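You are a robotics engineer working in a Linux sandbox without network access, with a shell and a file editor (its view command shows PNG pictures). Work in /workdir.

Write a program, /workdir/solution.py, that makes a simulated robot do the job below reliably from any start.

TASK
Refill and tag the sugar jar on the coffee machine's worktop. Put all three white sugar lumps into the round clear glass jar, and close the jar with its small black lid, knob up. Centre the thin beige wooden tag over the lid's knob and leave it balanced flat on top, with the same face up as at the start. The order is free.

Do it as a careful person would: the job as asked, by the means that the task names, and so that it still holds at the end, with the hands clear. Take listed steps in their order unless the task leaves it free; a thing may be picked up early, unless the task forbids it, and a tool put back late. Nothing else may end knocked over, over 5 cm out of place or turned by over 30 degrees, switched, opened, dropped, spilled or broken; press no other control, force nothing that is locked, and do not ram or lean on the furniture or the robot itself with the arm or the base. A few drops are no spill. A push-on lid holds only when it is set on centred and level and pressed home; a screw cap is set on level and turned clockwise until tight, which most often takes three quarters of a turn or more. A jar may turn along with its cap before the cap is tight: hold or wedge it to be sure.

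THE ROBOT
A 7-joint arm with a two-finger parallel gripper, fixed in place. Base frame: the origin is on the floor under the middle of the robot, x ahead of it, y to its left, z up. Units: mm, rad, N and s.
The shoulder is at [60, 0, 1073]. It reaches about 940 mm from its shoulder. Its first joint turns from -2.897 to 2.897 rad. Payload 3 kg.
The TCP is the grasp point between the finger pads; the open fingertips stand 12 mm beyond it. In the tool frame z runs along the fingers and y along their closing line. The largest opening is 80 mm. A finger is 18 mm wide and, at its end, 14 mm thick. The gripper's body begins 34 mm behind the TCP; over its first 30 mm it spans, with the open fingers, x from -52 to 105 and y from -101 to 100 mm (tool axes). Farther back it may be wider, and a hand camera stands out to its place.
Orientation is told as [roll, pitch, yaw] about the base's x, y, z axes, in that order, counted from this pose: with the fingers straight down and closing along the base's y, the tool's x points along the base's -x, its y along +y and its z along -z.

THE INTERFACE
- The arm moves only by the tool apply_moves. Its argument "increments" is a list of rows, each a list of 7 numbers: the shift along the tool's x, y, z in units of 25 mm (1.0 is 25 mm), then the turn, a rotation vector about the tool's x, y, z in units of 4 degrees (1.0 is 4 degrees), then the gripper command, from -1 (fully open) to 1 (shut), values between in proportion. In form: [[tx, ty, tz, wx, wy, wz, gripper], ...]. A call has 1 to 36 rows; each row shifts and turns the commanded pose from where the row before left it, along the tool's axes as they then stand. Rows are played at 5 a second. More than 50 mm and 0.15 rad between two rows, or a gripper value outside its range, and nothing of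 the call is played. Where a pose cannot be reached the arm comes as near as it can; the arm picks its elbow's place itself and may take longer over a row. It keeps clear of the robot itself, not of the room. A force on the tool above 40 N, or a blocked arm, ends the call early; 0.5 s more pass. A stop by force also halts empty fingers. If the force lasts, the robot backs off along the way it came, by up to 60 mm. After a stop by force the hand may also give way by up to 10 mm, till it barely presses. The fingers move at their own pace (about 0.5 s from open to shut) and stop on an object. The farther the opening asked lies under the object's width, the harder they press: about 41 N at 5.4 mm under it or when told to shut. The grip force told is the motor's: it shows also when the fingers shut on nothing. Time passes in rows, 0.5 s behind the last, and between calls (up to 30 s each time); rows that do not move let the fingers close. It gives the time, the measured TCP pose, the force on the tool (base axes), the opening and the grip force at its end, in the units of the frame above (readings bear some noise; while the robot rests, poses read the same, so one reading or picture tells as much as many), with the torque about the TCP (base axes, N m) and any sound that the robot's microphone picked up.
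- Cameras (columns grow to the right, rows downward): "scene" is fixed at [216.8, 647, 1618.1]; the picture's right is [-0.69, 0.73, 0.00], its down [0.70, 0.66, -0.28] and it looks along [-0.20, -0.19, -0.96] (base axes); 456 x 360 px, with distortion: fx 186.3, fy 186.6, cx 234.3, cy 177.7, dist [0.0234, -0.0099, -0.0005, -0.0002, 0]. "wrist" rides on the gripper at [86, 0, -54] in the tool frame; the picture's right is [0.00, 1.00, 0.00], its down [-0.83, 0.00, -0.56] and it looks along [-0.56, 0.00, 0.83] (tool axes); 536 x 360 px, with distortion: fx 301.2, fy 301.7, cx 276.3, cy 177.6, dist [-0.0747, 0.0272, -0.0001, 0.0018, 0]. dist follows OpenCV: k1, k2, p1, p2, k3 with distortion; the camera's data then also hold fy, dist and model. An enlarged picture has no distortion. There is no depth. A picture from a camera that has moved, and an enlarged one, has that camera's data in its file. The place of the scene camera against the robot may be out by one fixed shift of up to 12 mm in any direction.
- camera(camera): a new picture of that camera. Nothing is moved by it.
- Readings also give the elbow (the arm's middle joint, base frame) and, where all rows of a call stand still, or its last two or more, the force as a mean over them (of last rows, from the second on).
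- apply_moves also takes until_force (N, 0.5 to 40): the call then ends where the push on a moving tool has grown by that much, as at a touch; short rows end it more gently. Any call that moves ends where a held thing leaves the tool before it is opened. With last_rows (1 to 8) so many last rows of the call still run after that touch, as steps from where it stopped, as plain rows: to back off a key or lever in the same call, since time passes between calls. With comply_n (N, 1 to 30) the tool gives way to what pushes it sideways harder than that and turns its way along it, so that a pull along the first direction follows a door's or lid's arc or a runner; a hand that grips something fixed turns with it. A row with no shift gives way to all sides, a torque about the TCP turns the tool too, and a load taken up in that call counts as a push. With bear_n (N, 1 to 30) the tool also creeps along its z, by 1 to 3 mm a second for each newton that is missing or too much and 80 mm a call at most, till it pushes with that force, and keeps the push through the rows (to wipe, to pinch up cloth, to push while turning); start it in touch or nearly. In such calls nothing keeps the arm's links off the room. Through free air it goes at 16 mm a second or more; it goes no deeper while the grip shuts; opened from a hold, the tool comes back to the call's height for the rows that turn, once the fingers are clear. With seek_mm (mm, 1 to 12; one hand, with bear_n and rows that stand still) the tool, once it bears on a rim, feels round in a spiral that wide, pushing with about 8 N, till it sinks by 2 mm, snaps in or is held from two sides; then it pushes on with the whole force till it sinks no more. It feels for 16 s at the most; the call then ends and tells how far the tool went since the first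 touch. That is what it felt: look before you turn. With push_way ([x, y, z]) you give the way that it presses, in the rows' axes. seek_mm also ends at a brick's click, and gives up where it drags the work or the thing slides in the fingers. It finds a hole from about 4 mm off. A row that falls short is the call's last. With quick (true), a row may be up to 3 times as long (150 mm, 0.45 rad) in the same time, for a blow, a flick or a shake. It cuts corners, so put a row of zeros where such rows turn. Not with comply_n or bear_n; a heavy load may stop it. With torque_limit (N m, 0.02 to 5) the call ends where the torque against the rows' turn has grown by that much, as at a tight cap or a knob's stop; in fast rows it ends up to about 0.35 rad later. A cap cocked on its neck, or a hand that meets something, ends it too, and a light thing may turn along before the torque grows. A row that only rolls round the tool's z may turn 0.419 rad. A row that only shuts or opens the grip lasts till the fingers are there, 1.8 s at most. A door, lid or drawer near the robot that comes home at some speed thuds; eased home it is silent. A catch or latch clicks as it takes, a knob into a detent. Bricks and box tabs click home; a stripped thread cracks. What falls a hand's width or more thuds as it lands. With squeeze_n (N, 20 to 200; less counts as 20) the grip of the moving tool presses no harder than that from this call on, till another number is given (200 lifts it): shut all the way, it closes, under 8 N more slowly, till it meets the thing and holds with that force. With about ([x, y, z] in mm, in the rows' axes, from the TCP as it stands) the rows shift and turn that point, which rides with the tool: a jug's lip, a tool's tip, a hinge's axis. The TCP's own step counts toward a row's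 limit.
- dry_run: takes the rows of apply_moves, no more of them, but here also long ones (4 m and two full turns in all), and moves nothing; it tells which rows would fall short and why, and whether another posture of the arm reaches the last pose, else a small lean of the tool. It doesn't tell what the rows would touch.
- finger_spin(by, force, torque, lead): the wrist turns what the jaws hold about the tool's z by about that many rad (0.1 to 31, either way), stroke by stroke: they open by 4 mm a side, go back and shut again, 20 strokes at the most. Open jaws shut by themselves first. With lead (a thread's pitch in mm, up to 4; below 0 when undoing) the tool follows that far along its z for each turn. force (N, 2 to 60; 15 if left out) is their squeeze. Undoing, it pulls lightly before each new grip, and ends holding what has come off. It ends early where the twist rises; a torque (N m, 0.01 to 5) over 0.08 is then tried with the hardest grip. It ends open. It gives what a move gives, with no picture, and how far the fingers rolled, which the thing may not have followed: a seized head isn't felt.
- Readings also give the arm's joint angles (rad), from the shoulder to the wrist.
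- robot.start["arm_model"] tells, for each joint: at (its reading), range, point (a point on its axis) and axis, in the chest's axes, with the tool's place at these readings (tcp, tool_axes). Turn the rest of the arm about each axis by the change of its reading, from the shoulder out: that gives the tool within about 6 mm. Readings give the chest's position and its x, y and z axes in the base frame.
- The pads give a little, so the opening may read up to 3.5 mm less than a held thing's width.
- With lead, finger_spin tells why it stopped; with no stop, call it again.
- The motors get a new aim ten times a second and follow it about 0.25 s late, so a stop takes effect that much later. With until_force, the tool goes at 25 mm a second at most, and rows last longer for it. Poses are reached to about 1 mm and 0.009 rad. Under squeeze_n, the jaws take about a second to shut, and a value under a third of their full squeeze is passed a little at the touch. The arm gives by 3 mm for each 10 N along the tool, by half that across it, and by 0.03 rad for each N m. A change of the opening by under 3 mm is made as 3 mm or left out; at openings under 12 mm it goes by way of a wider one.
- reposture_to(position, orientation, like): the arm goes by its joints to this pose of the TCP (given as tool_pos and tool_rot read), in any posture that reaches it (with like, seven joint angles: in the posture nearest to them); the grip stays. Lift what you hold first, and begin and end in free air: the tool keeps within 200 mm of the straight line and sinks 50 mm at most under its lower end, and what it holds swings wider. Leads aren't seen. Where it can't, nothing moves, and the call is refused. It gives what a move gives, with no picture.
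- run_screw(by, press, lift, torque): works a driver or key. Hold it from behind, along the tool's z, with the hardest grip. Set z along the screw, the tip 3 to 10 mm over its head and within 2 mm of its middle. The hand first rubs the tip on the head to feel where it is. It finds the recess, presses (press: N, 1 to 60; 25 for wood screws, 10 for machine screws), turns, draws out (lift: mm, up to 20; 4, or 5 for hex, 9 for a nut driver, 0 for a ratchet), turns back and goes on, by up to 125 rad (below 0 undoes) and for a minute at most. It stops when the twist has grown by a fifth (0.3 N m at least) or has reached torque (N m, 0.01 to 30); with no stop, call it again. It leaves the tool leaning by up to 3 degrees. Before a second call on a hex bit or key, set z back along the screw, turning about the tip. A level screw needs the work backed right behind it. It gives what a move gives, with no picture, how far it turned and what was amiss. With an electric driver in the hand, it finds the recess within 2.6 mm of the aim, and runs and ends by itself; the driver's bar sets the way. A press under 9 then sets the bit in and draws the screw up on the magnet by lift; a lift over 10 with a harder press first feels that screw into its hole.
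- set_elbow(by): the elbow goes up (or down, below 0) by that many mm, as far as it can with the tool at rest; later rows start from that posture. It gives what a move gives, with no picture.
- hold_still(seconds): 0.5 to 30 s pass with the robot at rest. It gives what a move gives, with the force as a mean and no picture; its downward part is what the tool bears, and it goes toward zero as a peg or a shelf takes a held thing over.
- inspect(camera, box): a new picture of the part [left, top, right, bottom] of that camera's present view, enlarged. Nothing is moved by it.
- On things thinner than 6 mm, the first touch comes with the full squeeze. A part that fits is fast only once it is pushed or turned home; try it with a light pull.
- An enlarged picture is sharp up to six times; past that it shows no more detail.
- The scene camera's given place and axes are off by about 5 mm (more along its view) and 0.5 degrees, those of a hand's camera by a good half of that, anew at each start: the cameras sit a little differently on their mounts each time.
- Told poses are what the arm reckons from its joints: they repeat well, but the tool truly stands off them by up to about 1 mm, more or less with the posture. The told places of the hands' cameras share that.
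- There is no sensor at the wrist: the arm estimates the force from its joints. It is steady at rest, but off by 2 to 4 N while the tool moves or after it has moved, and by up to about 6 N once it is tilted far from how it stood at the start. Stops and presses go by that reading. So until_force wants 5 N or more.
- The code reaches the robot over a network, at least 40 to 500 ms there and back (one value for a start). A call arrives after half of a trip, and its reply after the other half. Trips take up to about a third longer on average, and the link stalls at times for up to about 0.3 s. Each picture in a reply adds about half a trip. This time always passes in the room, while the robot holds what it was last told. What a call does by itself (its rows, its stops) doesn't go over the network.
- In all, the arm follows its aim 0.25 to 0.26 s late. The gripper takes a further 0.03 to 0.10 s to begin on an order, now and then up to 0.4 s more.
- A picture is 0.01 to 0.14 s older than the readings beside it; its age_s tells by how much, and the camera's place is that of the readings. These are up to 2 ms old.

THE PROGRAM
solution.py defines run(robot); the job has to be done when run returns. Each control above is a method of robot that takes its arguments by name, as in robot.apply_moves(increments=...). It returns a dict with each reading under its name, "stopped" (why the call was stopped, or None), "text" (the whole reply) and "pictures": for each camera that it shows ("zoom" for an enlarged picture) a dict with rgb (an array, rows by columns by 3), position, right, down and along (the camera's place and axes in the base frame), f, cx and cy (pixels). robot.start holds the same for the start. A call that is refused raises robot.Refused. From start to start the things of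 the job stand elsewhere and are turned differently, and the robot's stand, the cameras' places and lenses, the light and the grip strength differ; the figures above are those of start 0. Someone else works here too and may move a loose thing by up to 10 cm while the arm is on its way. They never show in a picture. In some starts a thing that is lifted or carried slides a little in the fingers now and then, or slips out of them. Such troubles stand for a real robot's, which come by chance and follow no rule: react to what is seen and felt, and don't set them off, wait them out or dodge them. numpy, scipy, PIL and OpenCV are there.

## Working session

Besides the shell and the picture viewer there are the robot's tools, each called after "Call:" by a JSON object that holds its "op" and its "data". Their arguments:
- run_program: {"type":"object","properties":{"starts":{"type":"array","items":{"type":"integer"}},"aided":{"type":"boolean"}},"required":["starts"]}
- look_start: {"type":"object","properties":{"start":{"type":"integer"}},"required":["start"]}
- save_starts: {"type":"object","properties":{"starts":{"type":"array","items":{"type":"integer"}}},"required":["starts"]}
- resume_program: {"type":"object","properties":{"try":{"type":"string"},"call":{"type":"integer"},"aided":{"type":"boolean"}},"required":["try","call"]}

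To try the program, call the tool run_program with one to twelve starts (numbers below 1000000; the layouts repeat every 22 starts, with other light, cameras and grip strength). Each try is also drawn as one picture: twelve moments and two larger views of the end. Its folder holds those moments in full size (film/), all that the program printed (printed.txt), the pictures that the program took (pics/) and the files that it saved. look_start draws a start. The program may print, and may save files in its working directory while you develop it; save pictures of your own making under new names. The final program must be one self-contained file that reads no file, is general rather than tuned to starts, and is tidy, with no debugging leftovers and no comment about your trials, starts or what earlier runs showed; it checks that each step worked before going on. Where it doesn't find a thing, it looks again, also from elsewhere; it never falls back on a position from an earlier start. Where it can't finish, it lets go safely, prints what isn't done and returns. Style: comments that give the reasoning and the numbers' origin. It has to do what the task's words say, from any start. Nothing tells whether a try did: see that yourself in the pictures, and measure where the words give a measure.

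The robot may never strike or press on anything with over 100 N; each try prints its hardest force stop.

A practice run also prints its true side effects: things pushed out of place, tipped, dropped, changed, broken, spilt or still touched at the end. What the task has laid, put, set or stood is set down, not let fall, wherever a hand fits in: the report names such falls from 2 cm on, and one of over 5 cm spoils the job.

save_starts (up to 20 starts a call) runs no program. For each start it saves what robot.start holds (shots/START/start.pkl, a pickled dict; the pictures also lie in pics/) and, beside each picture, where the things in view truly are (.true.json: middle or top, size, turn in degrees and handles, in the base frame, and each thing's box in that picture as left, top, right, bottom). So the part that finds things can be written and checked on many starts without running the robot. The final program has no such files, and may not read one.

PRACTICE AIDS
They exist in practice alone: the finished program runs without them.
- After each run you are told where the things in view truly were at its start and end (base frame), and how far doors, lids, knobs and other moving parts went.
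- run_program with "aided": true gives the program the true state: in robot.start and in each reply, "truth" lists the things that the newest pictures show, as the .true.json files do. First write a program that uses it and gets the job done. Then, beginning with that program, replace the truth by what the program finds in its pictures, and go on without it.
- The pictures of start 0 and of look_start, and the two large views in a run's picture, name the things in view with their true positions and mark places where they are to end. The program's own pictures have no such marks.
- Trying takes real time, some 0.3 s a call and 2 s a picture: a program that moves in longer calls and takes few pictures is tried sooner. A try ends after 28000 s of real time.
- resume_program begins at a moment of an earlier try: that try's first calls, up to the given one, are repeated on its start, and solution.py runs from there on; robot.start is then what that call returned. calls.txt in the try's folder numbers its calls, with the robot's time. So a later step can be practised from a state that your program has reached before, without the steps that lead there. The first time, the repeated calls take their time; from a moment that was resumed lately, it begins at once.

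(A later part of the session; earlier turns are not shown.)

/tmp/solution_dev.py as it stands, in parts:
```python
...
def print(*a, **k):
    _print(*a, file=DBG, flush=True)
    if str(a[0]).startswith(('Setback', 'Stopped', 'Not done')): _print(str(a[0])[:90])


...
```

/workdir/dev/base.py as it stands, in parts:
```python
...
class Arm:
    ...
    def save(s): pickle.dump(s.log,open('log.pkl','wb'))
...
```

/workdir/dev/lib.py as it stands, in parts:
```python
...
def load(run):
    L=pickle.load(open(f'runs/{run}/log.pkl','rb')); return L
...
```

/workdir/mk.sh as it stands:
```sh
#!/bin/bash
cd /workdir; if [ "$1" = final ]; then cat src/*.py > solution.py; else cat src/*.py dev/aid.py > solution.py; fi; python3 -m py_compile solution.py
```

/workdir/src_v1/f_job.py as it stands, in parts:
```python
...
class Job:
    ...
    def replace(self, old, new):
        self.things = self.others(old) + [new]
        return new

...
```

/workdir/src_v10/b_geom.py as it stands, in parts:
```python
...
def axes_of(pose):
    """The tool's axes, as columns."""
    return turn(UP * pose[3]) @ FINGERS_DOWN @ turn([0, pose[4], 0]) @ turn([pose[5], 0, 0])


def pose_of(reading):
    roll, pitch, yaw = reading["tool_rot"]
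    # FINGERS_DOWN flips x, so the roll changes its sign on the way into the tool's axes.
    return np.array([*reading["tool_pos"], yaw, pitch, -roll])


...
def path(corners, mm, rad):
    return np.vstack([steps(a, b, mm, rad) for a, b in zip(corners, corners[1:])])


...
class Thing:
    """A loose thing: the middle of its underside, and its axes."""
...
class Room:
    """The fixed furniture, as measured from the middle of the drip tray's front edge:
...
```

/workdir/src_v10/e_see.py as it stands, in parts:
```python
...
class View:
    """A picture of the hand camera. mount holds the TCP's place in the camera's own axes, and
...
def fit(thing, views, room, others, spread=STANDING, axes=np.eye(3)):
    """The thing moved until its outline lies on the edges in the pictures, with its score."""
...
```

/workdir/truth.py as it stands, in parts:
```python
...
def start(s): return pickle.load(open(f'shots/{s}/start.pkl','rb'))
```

```bash
cd /workdir && sed -n 800,900p src/f_job.py; cat src/d_arm.py; cat > dev/pads2.py <<'EOF'
import sys; sys.path.insert(0,'dev')
exec(open('dev/lib.py').read())
import os
rows=[]
for d in sorted(os.listdir('shots'),key=int):
    if not os.path.exists(f'shots/{d}/start.pkl'): continue
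    st=pickle.load(open(f'shots/{d}/start.pkl','rb'))
    pose=pose_of(st); v=View(st['pictures']['wrist'],pose,st['gripper_width'])
    room=Room([0,0,0],0)
    pads=fit(Thing("pads",pose[:3],axes_of(pose)),[v],room,[],np.array([5,5,5,.003,.0002,.0002]),axes_of(pose))
    print(d,round(pads.score,2),(pads.foot-pose[:3])@axes_of(pose),(v.place-pose[:3])@axes_of(pose),v.focus)
EOF
python3 dev/pads2.py
```

```text
        """Back along the fingers till their tips are above the jar. From under the brewer's
        overhang the hand first slides out, as it came in."""
        arm, planner, here = self.arm, self.planner(self.things), self.arm.pose
        height = here[2] - self.room.top
        if height > HOVER - 3:
            return
        high = backed(here, (HOVER - height) / -axes_of(here)[2, 2])
        choices = [[high]] + [[low, shifted(low, aside), shifted(high, aside)]
                              for low in (backed(here, 20), here)
                              for aside in ASIDES @ self.room.axes.T]
        gaps = [planner.least_gap(arm.joints, path([here, *way], 15, 1)) for way in choices]
        for pose in choices[np.argmax(np.minimum(gaps, planner.TIGHT))]:
            before = arm.pose
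            if arm.feel(pose, 15, 5):
                arm.sweep([before], 5)
                raise Trouble("the hand met something on its way out")

    def clear_hand(self):
        self.arm.rest()
        if not self.holding():
            self.held = None
        self.withdraw()
        if self.held:
            self.put_down()

    def persist(self, step):
        """Does the step. After a setback, it begins anew with an empty hand and a new look."""
        for attempt in range(self.TRIES):
            try:
                if attempt:
                    self.clear_hand()
                    self.survey()
                return step()
            except Trouble as trouble:
                print(f"Setback: {trouble}.")
                if self.holding() or not self.held:     # a slip is no fault of the way
                    self.spoilt.append(self.goal)
        self.clear_hand()
        self.survey()

    def work(self):
        self.find_room()
        for step in (self.fill_jar, self.put_jar_back, self.close_jar):
            self.persist(step)
        if self.closed:
            self.persist(self.place_tag)

    def undone(self):
        return [words for words, done in (
            (f"only {self.filled} of the lumps are known to be in the jar", self.filled >= 3),
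            ("the jar isn't back in its place", self.astray <= IN_PLACE),
            ("the jar isn't closed", self.closed),
            ("the tag isn't on the knob", self.tagged)) if not done]


def run(robot):
    job = Job(robot)
    try:
        job.work()
    except Trouble as trouble:
        print(f"Stopped: {trouble}.")
    for words in job.undone():
        print(f"Not done: {words}.")
# ------------------------------------------------------------------------------ moving the arm

class Arm:
    """The robot's controls, in terms of poses and openings."""

    def __init__(self, robot):
        self.robot = robot
        self.reading = robot.start
        self.asked = self.opening

    @property
    def pose(self):
        return pose_of(self.reading)

    @property
    def joints(self):
        return np.array(self.reading["joint angles"])

    @property
    def opening(self):
        return self.reading["gripper_width"]

    def rows(self, poses):
        rows = []
        for old, new in zip([self.pose, *poses], poses):
            axes = axes_of(old)
            rows.append(np.r_[(new - old)[:3] @ axes / 25,
                              np.degrees(turn_vector(axes.T @ axes_of(new))) / 4,
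                              np.clip(1 - self.asked / 40, -1, 1)].tolist())
        return rows

    def can_sweep(self, corners):
        """The robot's own body, such as its post, isn't in the model: the controller knows it."""
        rows = self.rows(path([self.pose, *corners], 120, 0.5))[:36]
        return "would fall short" not in self.robot.dry_run(increments=rows)["text"]

    def play(self, poses, **limits):
        """One row for each pose. Returns whether a force ended the move."""
        rows = self.rows(poses)
        for first in range(0, len(rows), 36):
            self.reading = self.robot.apply_moves(increments=rows[first:first + 36], **limits)
            stopped = self.reading["stopped"]
            if stopped and "as much as was asked" in stopped:
                return True
            if stopped:
                raise Trouble(f"the arm {stopped}")
        return False

    def near(self, pose):
        """The pose with its yaw counted the short way from the present one."""
        yaw = self.pose[3]
        return np.r_[pose[:3], yaw + wrap(pose[3] - yaw), pose[4:]]

    def sweep(self, corners, mm=30):
        """Through free air. The arm lags by over a row, so it waits two rows at each corner."""
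        poses = []
        for old, new in zip([self.pose, *corners], corners):
            poses += [*steps(old, new, mm, 0.11), new, new]
        self.play(poses)
        if np.linalg.norm((self.pose - corners[-1])[:3]) > 12:
            raise Trouble("the arm fell short of its goal")

    def go(self, pose):
        """A careful straight move that ends at rest, within a fraction of a millimetre."""
        for _ in range(2):
            if self.feel(pose, 12, 5):
                raise Trouble("the hand met something on its way")
            self.rest()
            miss = np.abs(self.near(pose) - self.pose)
            if miss[:3].max() < 0.4 and miss[3:].max() < 0.004:
                break

    def feel(self, pose, force=7, mm=2):
        """A slow straight move that ends at a touch. The force reading is up to 4 N off."""
        return self.play(list(steps(self.pose, self.near(pose), mm, 0.02)), until_force=force)

    def touch(self, pose, force=7):
        """The same for a touch that is meant: at 5 mm a second, since the contacts are stiff."""
        return self.feel(pose, force, 1)

    def grip(self, opening, **limits):
        self.asked = opening
        self.play([self.pose] * (7 if opening == 0 else 4), **limits)

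    def reposture(self, like):
        """The same pose, with the joints as near as can be to these angles."""
        try:
            self.reading = self.robot.reposture_to(
                position=self.reading["tool_pos"], orientation=self.reading["tool_rot"],
                like=[float(angle) for angle in like])
        except self.robot.Refused:
            print("The arm keeps its posture.")

    def rest(self):
        self.reading = self.robot.hold_still(seconds=0.5)


0 1.0 [ 0.72 -0.47 -3.42] [ 86.8    0.47 -54.3 ] [301.2 301.7]
1 1.0 [-0.22 -0.8  -0.02] [ 85.7   -0.72 -54.4 ] [301.2 301.7]
2 1.0 [ 2.83  0.11 -6.27] [ 87.3   0.2 -54.4] [301.2 301.7]
3 1.0 [-1.   -1.79 -0.33] [ 85.72   0.19 -54.06] [301.2 301.7]
4 1.0 [ 1.28  2.33 -0.25] [ 86.89  -0.57 -54.47] [301.2 301.7]
5 1.0 [-3.61 -1.3   1.61] [ 86.89  -0.29 -53.97] [301.2 301.7]
6 1.0 [-4.25 -0.54  4.18] [ 85.4   -0.33 -54.5 ] [301.2 301.7]
7 1.0 [ 1.14  0.32 -0.11] [ 85.89  -1.   -54.27] [301.2 301.7]
8 1.0 [ 2.65  0.46 -3.46] [ 87.2   -0.23 -54.4 ] [301.2 301.7]
9 1.0 [-0.5   0.16 -1.1 ] [ 86.81  -0.2  -54.33] [301.2 301.7]
10 1.0 [-1.78 -0.72  2.2 ] [ 86.4  -0.7 -54.4] [301.2 301.7]
11 1.0 [-3.83 -0.47  3.53] [ 85.61   0.26 -54.23] [301.2 301.7]
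12 1.0 [ 1.35  1.01 -0.68] [ 86.5   0.5 -54.4] [301.2 301.7]
13 1.0 [-2.91 -1.72  0.49] [ 86.7   -0.98 -54.2 ] [301.2 301.7]
14 1.0 [ 2.35  1.37 -1.03] [ 85.7   0.9 -54.5] [301.2 301.7]
15 1.0 [-2.   -0.35  0.14] [ 85.5   -0.06 -54.6 ] [301.2 301.7]
16 1.0 [-3.04 -0.9   4.5 ] [ 85.8  -0.6 -54.5] [301.2 301.7]
17 1.0 [ 2.51 -0.44  0.46] [ 87.6   0.3 -54.4] [301.2 301.7]
18 1.0 [-1.69 -2.96  1.3 ] [ 85.59  -0.6  -54.47] [301.2 301.7]
19 1.0 [-0.22  1.36  5.21] [ 85.8   0.4 -54.5] [301.2 301.7]
20 1.0 [-0.74  1.4  -1.29] [ 84.9   0.1 -54.3] [301.2 301.7]
21 1.0 [-4.63 -1.02  4.92] [ 86.     0.97 -54.1 ] [301.2 301.7]
22 0.32 [ 3.05 -2.05 -0.9 ] [ 85.7    0.11 -54.1 ] [301.2 301.7]
23 1.0 [-2.72  0.11  0.57] [ 85.3    0.53 -54.4 ] [301.2 301.7]
24 1.0 [-0.6   0.59 -4.21] [ 86.7  -1.  -54.5] [301.2 301.7]
25 1.0 [ 1.53 -0.94  2.69] [ 87.1  -0.4 -54.4] [301.2 301.7]
26 1.0 [ 2.75  2.69 -4.04] [ 86.88  -0.63 -53.99] [301.2 301.7]
27 1.0 [-0.83  0.29  1.46] [ 85.5    0.39 -54.6 ] [301.2 301.7]
28 1.0 [ 1.73 -3.33 -0.32] [ 85.5   0.8 -54.2] [301.2 301.7]
29 1.0 [ 4.44 -2.83 -0.73] [ 87.1  -0.1 -54.3] [301.2 301.7]
30 1.0 [ 1.79  1.08 -0.75] [ 86.9   0.6 -54.1] [301.2 301.7]
31 1.0 [ 2.14  1.81 -3.01] [ 86.91  -0.07 -54.13] [301.2 301.7]
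32 1.0 [ 0.02 -1.56  5.  ] [ 85.8   0.9 -54.5] [301.2 301.7]
33 1.0 [-3.94  1.56  2.76] [ 85.4   0.6 -54.2] [301.2 301.7]
34 1.0 [-1.58  0.9  -0.46] [ 85.51  -0.84 -54.23] [301.2 301.7]
35 1.0 [-1.82  1.86  8.68] [ 86.91  -0.07 -54.03] [301.2 301.7]
36 1.0 [ 3.47 -0.59 -5.78] [ 85.3   0.1 -54.4] [301.2 301.7]
37 1.0 [ 0.75  1.18 -0.86] [ 87.4   0.6 -54.5] [301.2 301.7]
38 1.0 [ 3.8  -0.08 -2.94] [ 86.6  -1.  -54.7] [301.2 301.7]
39 1.0 [-0.47 -0.48 -3.97] [ 85.8  -0.2 -54.1] [301.2 301.7]
71 1.0 [1.55 2.81 1.11] [ 85.41  -0.29 -54.03] [301.2 301.7]
94 1.0 [ 2.66 -0.25  2.28] [ 87.01   0.48 -54.53] [301.2 301.7]
139 1.0 [ 1.06  1.37 -5.33] [ 86.7   0.5 -54.4] [301.2 301.7]
144 1.0 [-0.16  0.03 -0.47] [ 85.9  -0.6 -54. ] [301.2 301.7]
153 0.2 [ 1.45 -1.1   5.03] [ 85.9   -0.65 -54.4 ] [301.2 301.7]
1000 1.0 [-0.61  1.06  1.28] [ 85.2   0.7 -54.3] [301.2 301.7]
1001 1.0 [-5.25  0.37  5.48] [ 85.6   0.7 -54.4] [301.2 301.7]
1002 1.0 [-3.98  1.91  6.27] [ 85.76   1.13 -54.11] [301.2 301.7]
1003 1.0 [3.17 0.6  1.69] [ 86.9   -0.32 -54.4 ] [301.2 301.7]
1004 1.0 [-2.7   0.9  -1.67] [ 85.5   0.3 -54.1] [301.2 301.7]
1005 1.0 [-0.91  0.6  -0.06] [ 85.45   0.89 -54.42] [301.2 301.7]
1006 1.0 [-2.16  0.71 -1.6 ] [ 85.7   0.6 -54.6] [301.2 301.7]
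1007 1.0 [-2.71 -3.68  5.37] [ 86.4  -0.8 -54.1] [301.2 301.7]
1008 1.0 [-1.25 -0.13  2.24] [ 86.5  -0.4 -54.5] [301.2 301.7]
1009 1.0 [-2.53  2.16  1.36] [ 85.4  -0.7 -54.2] [301.2 301.7]
1010 1.0 [ 1.28  1.74 -1.74] [ 86.5  -0.6 -54.1] [301.2 301.7]
1011 1.0 [-1.94  0.24  6.3 ] [ 86.1  -0.8 -54.4] [301.2 301.7]
1012 1.0 [-0.72  0.56 -1.36] [ 86.   -0.9 -54.4] [301.2 301.7]
1013 1.0 [-1.56 -2.84  3.4 ] [ 85.9    0.43 -54.3 ] [301.2 301.7]
1014 1.0 [-1.62  1.    4.93] [ 87.1   0.  -54.5] [301.2 301.7]
1015 1.0 [0.58 1.17 1.39] [ 85.88  -0.81 -54.54] [301.2 301.7]
1016 1.0 [-2.91  2.51  1.1 ] [ 85.8   -0.61 -54.2 ] [301.2 301.7]
1017 1.0 [ 0.02 -0.93  6.3 ] [ 86.9  -0.3 -54.4] [301.2 301.7]
```

```bash
cd /workdir && cat runs/043_start144/printed.txt; ls runs/043_start144 runs/043_start144/pics | tr '\n' ' ' | sed 's/[0-9]*_wrist.json //g'; echo; grep -n -v -E "apply_moves$|hold_still$|camera$|dry_run$" runs/043_start144/calls.txt | cut -c1-250; cat dev/callof.py
```

```text
Setback: the jar is no longer where it was.
Setback: the arm stopped in row 11: the held thing left the tool; the commanded pose is now the measured one.
Setback: the arm stopped in row 5: the held thing left the tool; the commanded pose is now the measured one.
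Setback: the arm stopped in row 22: the held thing left the tool; the commanded pose is now the measured one.
runs/043_start144: calls.txt film film.png pics printed.txt solution.py  runs/043_start144/pics: 000_scene.json 000_scene.png 000_wrist.png 004_wrist.png 009_wrist.png 014_wrist.png 019_wrist.png 024_wrist.png 029_wrist.png 035_wrist.png 041_wrist.png 045_wrist.png 050_wrist.png 058_wrist.png 068_wrist.png 081_wrist.png 088_wrist.png 097_wrist.png 105_wrist.png 117_wrist.png 123_wrist.png 133_wrist.png 140_wrist.png 151_wrist.png 158_wrist.png 167_wrist.png 171_wrist.png 175_wrist.png 180_wrist.png 184_wrist.png 197_wrist.png 201_wrist.png 208_wrist.png 212_wrist.png 223_wrist.png 242_wrist.png 246_wrist.png 250_wrist.png 254_wrist.png 259_wrist.png 263_wrist.png 267_wrist.png 273_wrist.png 278_wrist.png 286_wrist.png 301_wrist.png 313_wrist.png 319_wrist.png 339_wrist.png 343_wrist.png 347_wrist.png 351_wrist.png 358_wrist.png 373_wrist.png 384_wrist.png 391_wrist.png 406_wrist.png 410_wrist.png 415_wrist.png 419_wrist.png 425_wrist.png 438_wrist.png 447_wrist.png 451_wrist.png 456_wrist.png 460_wrist.png 466_wrist.png 481_wrist.png 492_wrist.png 498_wrist.png 514_wrist.png 520_wrist.png 527_wrist.png 532_wrist.png 
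# usage: callof.py RUN PICTURE [n] -> the calls from that picture on
import sys,glob
run,pic=sys.argv[1:3]; n=int(sys.argv[3]) if len(sys.argv)>3 else 9
P=sorted({f.split('/')[-1][:3] for f in glob.glob(f'runs/{run}/pics/*.png')})[1:]
C=open(f'runs/{run}/calls.txt').read().split('\n'); I=[i for i,c in enumerate(C) if 'camera' in c or 'inspect' in c]
i=I[P.index(pic)]; print(' | '.join(C[i:i+n]))
```

View /workdir/runs/043_start144/film.png

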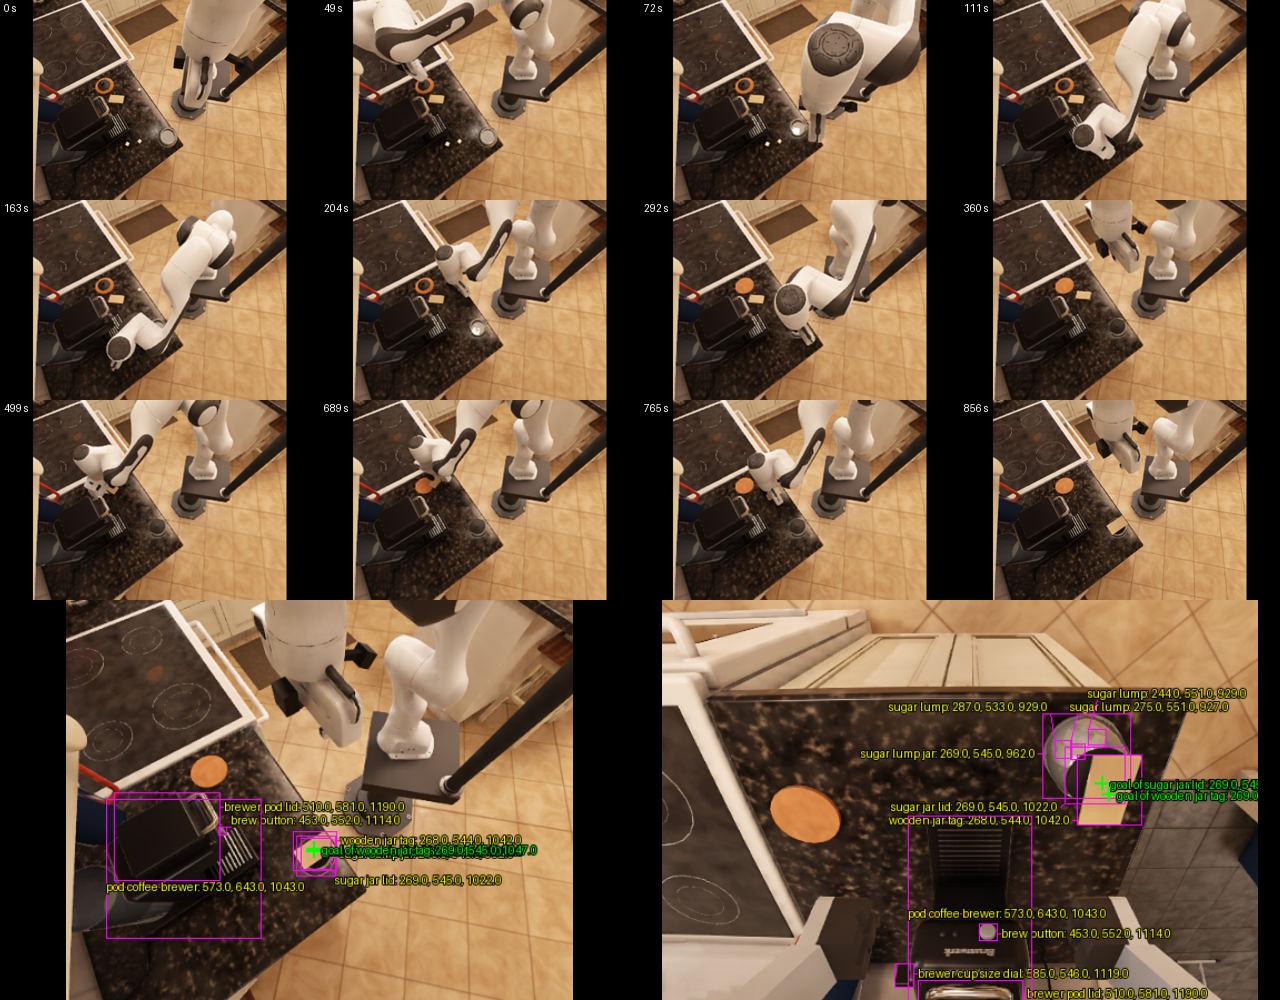

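```bash
cd /workdir && python3 - <<'EOF'
import glob
from PIL import Image, ImageDraw
P=[p for p in sorted(glob.glob('runs/043_start144/pics/*_wrist.png')) if int(p.split('/')[-1][:3])>=273]
W=6; w,h=322,216
im=Image.new('RGB',(W*w,((len(P)+W-1)//W)*h))
for i,p in enumerate(P):
    t=Image.open(p).convert('RGB').resize((w,h)); ImageDraw.Draw(t).text((3,3),p.split('/')[-1][:3],fill=(0,255,0)); im.paste(t,(i%W*w,i//W*h))
im.save('/tmp/m.png')
EOF
for p in 319 391 425; do python3 dev/callof.py 043_start144 $p 24; echo; done
```

```text
278 497.9 s camera | 279 499.1 s apply_moves | 280 500.2 s hold_still | 281 501.0 s apply_moves | 282 502.1 s hold_still | 283 503.7 s apply_moves | 284 504.8 s hold_still | 285 505.7 s apply_moves | 286 506.9 s hold_still | 287 510.4 s apply_moves | 288 512.6 s apply_moves | 289 516.0 s apply_moves | 290 523.9 s apply_moves | 291 525.3 s apply_moves | 292 526.4 s hold_still | 293 526.5 s dry_run | 294 529.4 s apply_moves | 295 530.4 s hold_still | 296 530.5 s camera | 297 530.7 s dry_run | 298 533.1 s apply_moves | 299 534.2 s hold_still | 300 534.3 s camera | 301 534.6 s dry_run

345 619.1 s camera | 346 620.3 s apply_moves | 347 621.4 s hold_still | 348 622.2 s apply_moves | 349 623.3 s hold_still | 350 624.9 s apply_moves | 351 626.0 s hold_still | 352 629.3 s apply_moves | 353 631.5 s apply_moves | 354 634.9 s apply_moves | 355 640.0 s apply_moves | 356 641.1 s hold_still | 357 641.2 s dry_run | 358 645.1 s apply_moves | 359 646.1 s hold_still | 360 646.2 s camera | 361 646.4 s dry_run | 362 648.8 s apply_moves | 363 649.9 s hold_still | 364 650.0 s camera | 365 650.2 s dry_run | 366 653.9 s apply_moves | 367 655.0 s hold_still | 368 655.1 s camera

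378 676.7 s camera | 379 677.9 s apply_moves | 380 679.0 s hold_still | 381 680.6 s apply_moves | 382 681.7 s hold_still | 383 682.5 s apply_moves | 384 683.6 s hold_still | 385 686.9 s apply_moves | 386 689.1 s apply_moves | 387 692.5 s apply_moves | 388 695.6 s apply_moves | 389 696.7 s hold_still | 390 696.8 s camera | 391 702.1 s apply_moves | 392 703.2 s hold_still | 393 708.6 s apply_moves | 394 710.3 s apply_moves | 395 714.5 s apply_moves | 396 714.6 s dry_run | 397 717.4 s apply_moves | 398 718.5 s hold_still | 399 718.6 s camera | 400 718.8 s dry_run | 401 721.2 s apply_moves
```

View /tmp/m.png

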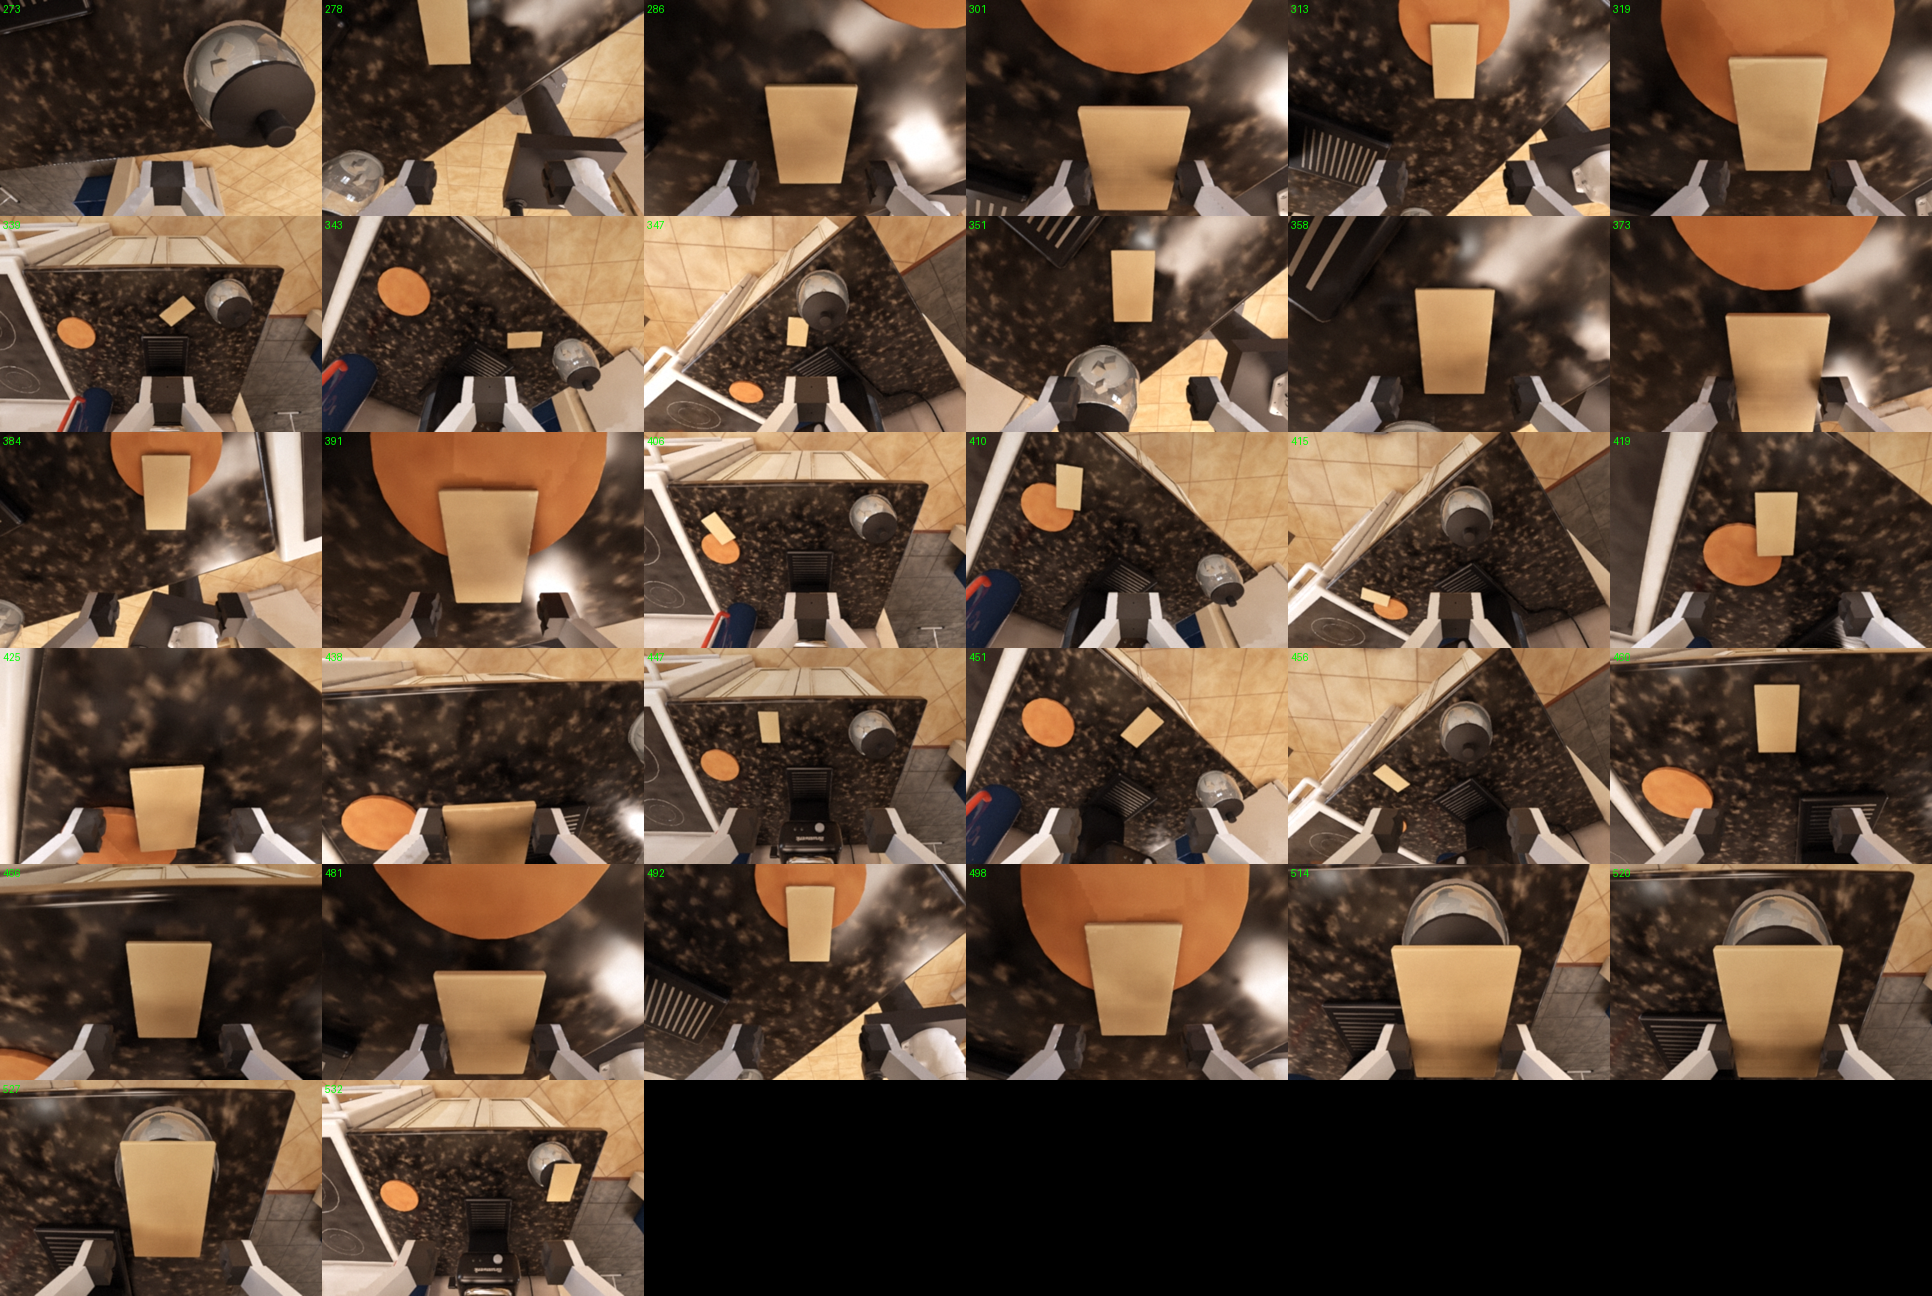

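```bash
cd /workdir && cp -r src src_v11 && cat > solution.py <<'EOF'
def run(robot):
    r = robot.camera(camera="wrist")
    for t in (r["truth"]["things"] if isinstance(r["truth"], dict) else r["truth"]):
        if "tag" in t["name"]:
            print(t)
    print(r.get("tool_pos"), r.get("tool_rot"))
EOF
```

```text
(no output)
```

Call:
{"op": "resume_program", "data": {"try": "043_start144", "call": 296, "aided": true}}

```text
start 144: the program ran to its end; ended at 531 s after 1 calls; force stops 0; side effects: wooden jar tag tipped; picture: runs/045_start144/film.png
truly, at the start (base frame, mm): sugar lump middle [351.0, 623.0, 921.0], turned -31.0 degrees; sugar lump jar middle [212.0, 578.0, 962.0], turned -58.0 degrees; sugar lump middle [426.0, 335.0, 921.0], turned -37.0 degrees; sugar lump middle [409.0, 647.0, 921.0], turned -13.0 degrees; sugar jar lid middle [643.0, 346.0, 941.0], turned -45.0 degrees; wooden jar tag middle [546.0, 417.0, 917.0], turned -174.0 degrees; brew button middle [453.0, 552.0, 1114.0], slid to -0.0 (shut 0.0, open 3.0); brewer pod lid middle [510.0, 581.0, 1190.0], turned to -0.0 degrees (shut 0.0, open 85.0)
truly, at the end (base frame, mm): sugar lump middle [275.0, 551.0, 927.0], turned 142.0 degrees; sugar lump jar middle [269.0, 545.0, 962.0], turned -60.0 degrees; sugar lump middle [244.0, 551.0, 929.0], turned 140.0 degrees; sugar lump middle [287.0, 533.0, 929.0], turned -79.0 degrees; sugar jar lid middle [269.0, 545.0, 1022.0], turned -41.0 degrees; wooden jar tag middle [386.0, 501.0, 917.0], turned -2.0 degrees; brew button middle [453.0, 552.0, 1114.0], slid to -0.0 (shut 0.0, open 3.0); brewer pod lid middle [510.0, 581.0, 1190.0], turned to -0.0 degrees (shut 0.0, open 85.0); pod coffee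 brewer middle [573.0, 643.0, 1043.0], turned -45.0 degrees
truly, parts that move: brew button slides from 0 (shut) to 3 (open) mm: -0 at the start, -0 to -0 on the way, -0 at the end; brewer pod lid turns from 0 (shut) to 85 (open) degrees: -0 at the start, -0 to -0 on the way, -0 at the end; coffee corner cupboard right door turns from 0 (shut) to 100 (open) degrees: 0 at the start, 0 to 0 on the way, 0 at the end
{'name': 'wooden jar tag', 'centre': [386.0, 501.0, 917.0], 'size': [85.0, 48.0, 4.0], 'yaw': -2.0, 'tilt': 180, 'foot_top_z': [915.0, 919.0]}
None None
```

Call:
{"op": "resume_program", "data": {"try": "043_start144", "call": 360, "aided": true}}

```text
start 144: the program ran to its end; ended at 650 s after 1 calls; force stops 0; side effects: wooden jar tag tipped; wooden jar tag is still touched; picture: runs/046_start144/film.png
truly, at the start (base frame, mm): sugar lump middle [351.0, 623.0, 921.0], turned -31.0 degrees; sugar lump jar middle [212.0, 578.0, 962.0], turned -58.0 degrees; sugar lump middle [426.0, 335.0, 921.0], turned -37.0 degrees; sugar lump middle [409.0, 647.0, 921.0], turned -13.0 degrees; sugar jar lid middle [643.0, 346.0, 941.0], turned -45.0 degrees; wooden jar tag middle [546.0, 417.0, 917.0], turned -174.0 degrees; brew button middle [453.0, 552.0, 1114.0], slid to -0.0 (shut 0.0, open 3.0); brewer pod lid middle [510.0, 581.0, 1190.0], turned to -0.0 degrees (shut 0.0, open 85.0)
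truly, at the end (base frame, mm): sugar lump jar middle [269.0, 545.0, 962.0], turned -60.0 degrees; sugar lump middle [244.0, 551.0, 929.0], turned 140.0 degrees; sugar jar lid middle [269.0, 545.0, 1022.0], turned -41.0 degrees; wooden jar tag middle [211.0, 545.0, 1282.0], turned -156.0 degrees; brew button middle [453.0, 552.0, 1114.0], slid to -0.0 (shut 0.0, open 3.0); brewer pod lid middle [510.0, 581.0, 1190.0], turned to -0.0 degrees (shut 0.0, open 85.0); pod coffee brewer middle [573.0, 643.0, 1043.0], turned -45.0 degrees
truly, parts that move: brew button slides from 0 (shut) to 3 (open) mm: -0 at the start, -0 to -0 on the way, -0 at the end; brewer pod lid turns from 0 (shut) to 85 (open) degrees: -0 at the start, -0 to -0 on the way, -0 at the end; coffee corner cupboard left door turns from 0 (shut) to 100 (open) degrees: 0 at the start, 0 to 0 on the way, 0 at the end; coffee corner cupboard right door turns from 0 (shut) to 100 (open) degrees: 0 at the start, 0 to 0 on the way, 0 at the end
{'name': 'wooden jar tag', 'centre': [211.0, 545.0, 1282.0], 'size': [85.0, 48.0, 4.0], 'yaw': -156.0, 'tilt': 179, 'foot_top_z': [1279.0, 1284.0]}
None None
```

```bash
cd /workdir && ./mk.sh final && cat > dev/grain.py <<'EOF'
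import sys,json,glob,cv2,numpy as np
from PIL import Image
def rect(path):
    j=json.load(open(path.replace('.png','.json'))); rgb=np.array(Image.open(path).convert('RGB'))
    K=np.array([[j['f'],0,j['cx']],[0,j.get('fy',j['f']),j['cy']],[0,0,1]])
    und=cv2.undistort(rgb,K,np.array(j.get('dist',[0]*5),float)).astype(np.float32)
    b=np.minimum(und@np.float32([1,.4,-1.2]),und@np.float32([-2.2,3.3,1.2]))
    g=und[...,1]; m=((b>60)&(g>120)&(und[...,0]-g<55)).astype(np.uint8)
    m=cv2.morphologyEx(m,cv2.MORPH_OPEN,np.ones((5,5),np.uint8))
    n,l,s,c=cv2.connectedComponentsWithStats(m)
    k=min((i for i in range(1,n) if s[i,4]>3000),key=lambda i:np.hypot(c[i,0]-265,c[i,1]-220))
    cs=max(cv2.findContours(np.uint8(l==k),cv2.RETR_EXTERNAL,cv2.CHAIN_APPROX_NONE)[0],key=len)[:,0].astype(float)
    q=np.float32([cs[np.argmax(cs@d)] for d in ((-1,-1),(1,-1),(1,1),(-1,1))])
    H=cv2.getPerspectiveTransform(q,np.float32([[0,0],[192,0],[192,340],[0,340]]))
    return cv2.warpPerspective(und,H,(192,340),flags=cv2.INTER_CUBIC)
def enh(im):
    g=np.log(im.mean(2)+1); d=cv2.GaussianBlur(g,(0,0),2)-cv2.GaussianBlur(g[12:-12,12:-12],(0,0),20)[np.clip(np.arange(340)-12,0,315)][:,np.clip(np.arange(192)-12,0,167)]
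    return np.clip(128+d*4000,0,255)
if __name__=='__main__':
    T=[rect(f'runs/{sys.argv[1]}/pics/{p}_wrist.png') for p in sys.argv[2:]]
    Image.fromarray(np.uint8(np.vstack([np.hstack(T).clip(0,255),np.hstack([np.dstack([enh(t)]*3) for t in T])]))).save('/tmp/g.png')
EOF
python3 dev/grain.py 043_start144 286 319 358 391 466 498 527
```

```text
(no output)
```

View /tmp/g.png

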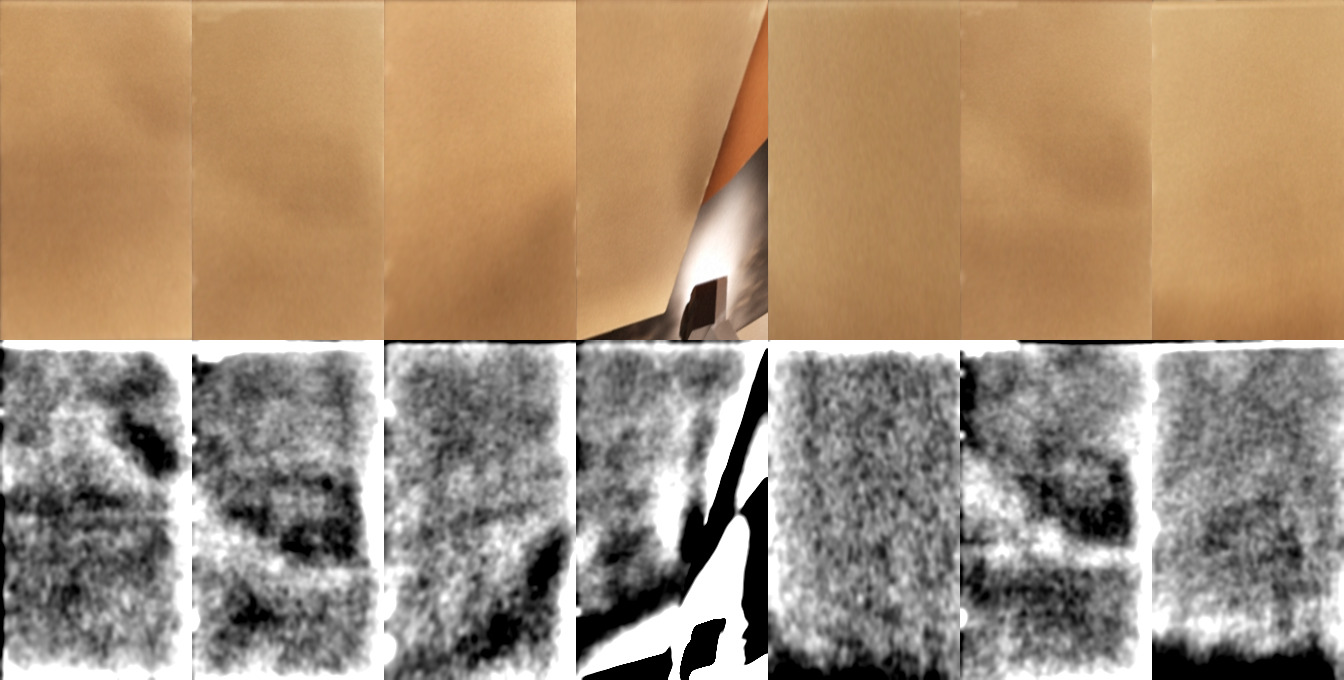

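```bash
cd /workdir && cat src/c_plan.py; cat > solution.py <<'EOF'
def run(robot):
    print({k: robot.start.get(k) for k in ("tool_pos", "tool_rot", "gripper_width", "stopped", "time_s")})
    r = robot.camera(camera="wrist")
    for t in (r["truth"]["things"] if isinstance(r["truth"], dict) else r["truth"]):
        if "tag" in t["name"]:
            print(t)
EOF
```

```text
# ---------------------------------------------------------------------------- the arm's model

# The hand's outline in the tool frame, measured in pictures of it.
HAND = np.vstack([
    box_skin((-21, 21), (-101, 100), (-34, -56), 14),       # body, thinner toward the fingers
    box_skin((-28, 28), (-101, 100), (-70, -112), 22),
    box_skin((-52, -30), (-16, 16), (-43, -82), 14),        # block on the side
    box_skin((72, 106), (-15, 15), (-46, -84), 19),         # camera ...
    np.linspace([35, 0, -96], [70, 0, -78], 3),             # ... and its stalk
    box_skin((-37, 37), (-91, -45), (-116, -156), 25),      # guiding grip on the wrist
    box_skin((-6, 6), (50, 106), (-90, -131), 28)])         # cable
# One finger, with y counted from its pad: 15 mm thick at the pad, 26 mm from 23 mm farther back.
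FINGER = np.vstack([box_skin((-9, 9), (0, 15), (TIP, -6), 6),
                    box_skin((-10, 10), (14, 21), (-14, -15), 7),
                    box_skin((-10, 10), (14, 26), (-23, -34), 12)])


def fingers(opening):
    one = FINGER + [0, opening / 2, 0]
    return np.vstack([one, one * [1, -1, 1]])


class Chain:
    """The arm's joints. The arm follows a line with the least joint motion, and so does this."""

    def __init__(self, start):
        model, chest = start["arm_model"], np.array(start["chest position"])
        self.home = np.array(model["at"])
        self.limits = np.array(model["range"])
        self.points = np.array(model["point"]) + chest
        self.lines = np.array(model["axis"])
        self.tcp = np.array(model["tcp"]) + chest
        self.tool_axes = np.array(model["tool_axes"]).T

    def frames(self, joints):
        """The TCP, the tool's axes, and each joint's place and axis."""
        rotation, shift, points, lines = np.eye(3), np.zeros(3), [], []
        for point, line, angle in zip(self.points, self.lines, joints - self.home):
            points.append(rotation @ point + shift)
            lines.append(rotation @ line)
            step = turn(lines[-1] * angle)
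            rotation, shift = step @ rotation, step @ (shift - points[-1]) + points[-1]
        return (rotation @ self.tcp + shift, rotation @ self.tool_axes,
                np.array(points), np.array(lines))

    def spare(self, joints):
        """The least angle left to a limit. Under 0.5 rad the elbow is all but stretched."""
        return min(*(joints - self.limits[:, 0]), *(self.limits[:, 1] - joints), joints[3] - 0.5)

    def follow(self, joints, poses):
        """The joint angles at each pose in turn, or None if they come within 0.1 rad of a limit.
        To get away from where it is already that tight, the arm may use up the rest."""
        track, spare = [], self.spare(joints)
        least = min(np.clip(spare - 0.1, 0, 0.1), spare - 0.01)
        for pose in poses:
            axes = axes_of(pose)
            for _ in range(6):
                tcp, now, points, lines = self.frames(joints)
                miss = np.r_[(pose[:3] - tcp) / 1000, turn_vector(axes @ now.T)]
                if np.linalg.norm(miss) < 0.002:
                    break
                slope = np.vstack([np.cross(lines, tcp - points).T / 1000, lines.T])
                damped = slope @ slope.T + 1e-4 * np.eye(6)
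                joints = joints + slope.T @ np.linalg.solve(damped, miss)
            else:
                return None
            if self.spare(joints) < least:
                return None
            track.append(joints)
        return track

    def balls(self, joints, pose):
        """Spheres that cover wrist and forearm (fitted to pictures): middles and radii."""
        tcp, axes, points, lines = self.frames(joints)
        wrist, forearm, across, back = points[5], lines[4], lines[5], -axes[:, 2]
        balls = [(tcp + back * d, 47) for d in (150, 178, 207, 245)]
        balls += [((tcp + back * 207 + wrist) / 2, 52), (points[3], 80)]
        balls += [(wrist - forearm * d + across * s, r) for d, s, r in (
            (0, -12, 54), (0, 35, 54), (0, 80, 57), (60, 85, 48), (120, 75, 45), (170, 40, 56),
            (220, 0, 64), (280, 0, 64))]
        return (np.array([b for b, _ in balls]) + pose[:3] - tcp, np.array([r for _, r in balls]))


class Planner:
    """Plays moves through on the model and tells how near they come to anything."""

    TIGHT = 6.0     # the least gap at a grasp: the error of the room's place and of the model
    ROOMY = 20.0    # kept free on the way, where start and goal allow it
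    BRINK = 90.0    # what falls more than the tag's length from the worktop's edge stays on it

    def __init__(self, chain, room, things, opening, load=None):
        self.chain, self.room, self.things = chain, room, things
        self.laden = load is not None
        self.outline = np.vstack([HAND, fingers(opening)] + ([load] if self.laden else []))

    def hand_gap(self, pose):
        points = self.outline @ axes_of(pose).T + pose[:3]
        gaps = self.room.distance(points, within=30.0)
        # The camera measures close by where the fingers go and where loose things stand,
        # so 4 mm less will do for those.
        gaps[len(HAND):] += 4
        for thing in self.things:
            if thing.distance(points.mean(0)) < 200:
                gaps = np.minimum(gaps, thing.distance(points) + 4)
        return min(gaps.min(), points[:len(HAND), 2].min() - self.room.top)

    def arm_gap(self, joints, pose):
        middles, radii = self.chain.balls(joints, pose)
        gaps = [self.room.distance(middles, within=110.0), middles[:, 2] - self.room.top]
        gaps += [thing.distance(middles) for thing in self.things]
        # The links' places are known less well than the hand's.
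        return (np.min(gaps, axis=0) - radii).min() - 2

    def least_gap(self, joints, poses):
        track = self.chain.follow(joints, poses)
        if track is None:
            return -np.inf
        return min(min(self.hand_gap(p), self.arm_gap(q, p)) for q, p in zip(track, poses))

    def clear(self, joints, poses, wanted=TIGHT):
        """The last joint angles, if the arm follows the poses with the wanted gaps; else None."""
        wanted = np.broadcast_to(wanted, len(poses))
        if any(self.hand_gap(p) < w for p, w in zip(poses[::-1], wanted[::-1])):
            return None
        track = self.chain.follow(joints, poses)
        if track is None or any(self.arm_gap(q, p) < w for q, p, w in zip(track, poses, wanted)):
            return None
        return track[-1]

    def arrivals(self, joints, start, goal):
        """The goal, with its yaw counted on from the start's each way that the wrist can turn,
        and about the joint angles with which the arm would get there."""
        # The last joint takes up the change of yaw, less the arm's swing about the shoulder.
        x0, y0, _ = start[:3] - self.chain.points[0]
        x1, y1, _ = goal[:3] - self.chain.points[0]
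        swing = wrap(np.arctan2(y1, x1) - np.arctan2(y0, x0))
        low, high = self.chain.limits[6]
        short = wrap(goal[3] - start[3])
        for spin in (short, short - np.copysign(2 * np.pi, short)):
            if low - 0.5 < joints[6] + swing - spin < high + 0.5:
                end = np.r_[goal[:3], start[3] + spin, goal[4:]]
                via = np.r_[self.room.at(0, -180, 200), start[3] + spin / 2, 0, 0]
                track = (self.chain.follow(joints, steps(start, end, 60, 0.4))
                         or self.chain.follow(joints, path([start, via, end], 60, 0.4)))
                if track:
                    yield end, track[-1]

    def ways_out(self, pose):
        """Ways from the pose: back along the fingers, then upright to the air before the brewer."""
        ways = [[]]
        height = self.room.local(pose[:3])[2]
        for rise in {max(h - height, 0) for h in (HOVER, 200)}:
            lifted = [backed(pose, rise / -axes_of(pose)[2, 2])] if rise > 2 else []
            ways += [lifted] if lifted else []
            last = ([pose] + lifted)[-1]
            u, v, h = self.room.local(last[:3])
            ways += [lifted + [np.r_[self.room.at(u, front, h), pose[3], 0, 0]]
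                     for front in (-70, -100, -130, -180) if v > front + 10]
        return ways

    def routes(self, start, end):
        """The corners of the routes to try, the best first."""
        def cost(corners):
            # A corner takes as long as 40 mm do.
            length = sum(np.linalg.norm(np.diff(corners[:, :3], axis=0), axis=1) + 40)
            if not self.laden:
                return length
            # A load may slip out, so it is worth a detour to carry it well over the worktop.
            insets = self.room.inset(path(corners, 20, 0.15)[:, :3])
            return length + 2 * (self.BRINK - insets).clip(0).sum()

        outs = self.ways_out(start)
        if self.laden:      # having turned first, the hand may pass nearer to the brewer
            outs += [[*out, np.r_[[start, *out][-1][:3], end[3], 0, 0]] for out in outs]
        return sorted((np.array([start, *out, *back[::-1], end])
                       for out in outs for back in self.ways_out(end)), key=cost)

    def route(self, joints, start, goal, height=HOVER):
        """The best clear route, as (corners, joint angles at the goal), or None."""
        gap_start = min(self.hand_gap(start), self.arm_gap(joints, start))
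        for end, arrival in self.arrivals(joints, start, goal):
            gap_end = min(self.hand_gap(end), self.arm_gap(arrival, end))
            if gap_end < self.TIGHT - 2:
                continue
            for corners in self.routes(start, end):
                poses = path(corners, 20, 0.15)
                gone, left = poses[:, :3] - start[:3], poses[:, :3] - end[:3]
                # Away from either end the fingertips stay above the jar, wherever it may be now.
                lowest = np.minimum(start[2] + np.hypot(gone[:, 0], gone[:, 1]) * 0.9,
                                    end[2] + np.hypot(left[:, 0], left[:, 1]) * 0.9)
                if (poses[:, 2] + 3 < lowest.clip(max=self.room.top + height)).any():
                    continue
                # Near either end the gap need only grow from what it is there.
                wanted = np.minimum(gap_start - 2 + np.linalg.norm(gone, axis=1) / 25,
                                    gap_end - 2 + np.linalg.norm(left, axis=1) / 25)
                last = self.clear(joints, poses, wanted.clip(max=self.ROOMY))
                if last is not None:
                    return corners[1:], last
        return None
```

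Call:
{"op": "resume_program", "data": {"try": "043_start144", "call": 291, "aided": true}}

```text
start 144: the program ran to its end; ended at 526 s after 1 calls; force stops 0; side effects: wooden jar tag tipped; picture: runs/047_start144/film.png
truly, at the start (base frame, mm): sugar lump middle [351.0, 623.0, 921.0], turned -31.0 degrees; sugar lump jar middle [212.0, 578.0, 962.0], turned -58.0 degrees; sugar lump middle [426.0, 335.0, 921.0], turned -37.0 degrees; sugar lump middle [409.0, 647.0, 921.0], turned -13.0 degrees; sugar jar lid middle [643.0, 346.0, 941.0], turned -45.0 degrees; wooden jar tag middle [546.0, 417.0, 917.0], turned -174.0 degrees; brew button middle [453.0, 552.0, 1114.0], slid to -0.0 (shut 0.0, open 3.0); brewer pod lid middle [510.0, 581.0, 1190.0], turned to -0.0 degrees (shut 0.0, open 85.0)
truly, at the end (base frame, mm): sugar lump middle [275.0, 551.0, 927.0], turned 142.0 degrees; sugar lump jar middle [269.0, 545.0, 962.0], turned -60.0 degrees; sugar lump middle [244.0, 551.0, 929.0], turned 140.0 degrees; sugar lump middle [287.0, 533.0, 929.0], turned -79.0 degrees; sugar jar lid middle [269.0, 545.0, 1022.0], turned -41.0 degrees; wooden jar tag middle [386.0, 501.0, 917.0], turned -2.0 degrees; brew button middle [453.0, 552.0, 1114.0], slid to -0.0 (shut 0.0, open 3.0); brewer pod lid middle [510.0, 581.0, 1190.0], turned to -0.0 degrees (shut 0.0, open 85.0); pod coffee brewer middle [573.0, 643.0, 1043.0], turned -45.0 degrees; cork coaster middle [644.0, 346.0, 919.0], turned -45.0 degrees; brewer water tank middle [642.0, 713.0, 1033.0], turned -45.0 degrees
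truly, parts that move: brew button slides from 0 (shut) to 3 (open) mm: -0 at the start, -0 to -0 on the way, -0 at the end; brewer pod lid turns from 0 (shut) to 85 (open) degrees: -0 at the start, -0 to -0 on the way, -0 at the end; coffee corner cupboard right door turns from 0 (shut) to 100 (open) degrees: 0 at the start, 0 to 0 on the way, 0 at the end
{'tool_pos': [386.3, 468.9, 1067.8], 'tool_rot': [-0.004, 0.003, 0.784], 'gripper_width': 0.0, 'stopped': 'stopped in row 5: the held thing left the tool; the commanded pose is now the measured one', 'time_s': 525.3}
{'name': 'wooden jar tag', 'centre': [386.0, 501.0, 918.0], 'size': [85.0, 48.0, 4.0], 'yaw': -2.0, 'tilt': 179, 'foot_top_z': [915.0, 921.0]}
```

```bash
cd /workdir && ./mk.sh final
```

```text
(no output)
```

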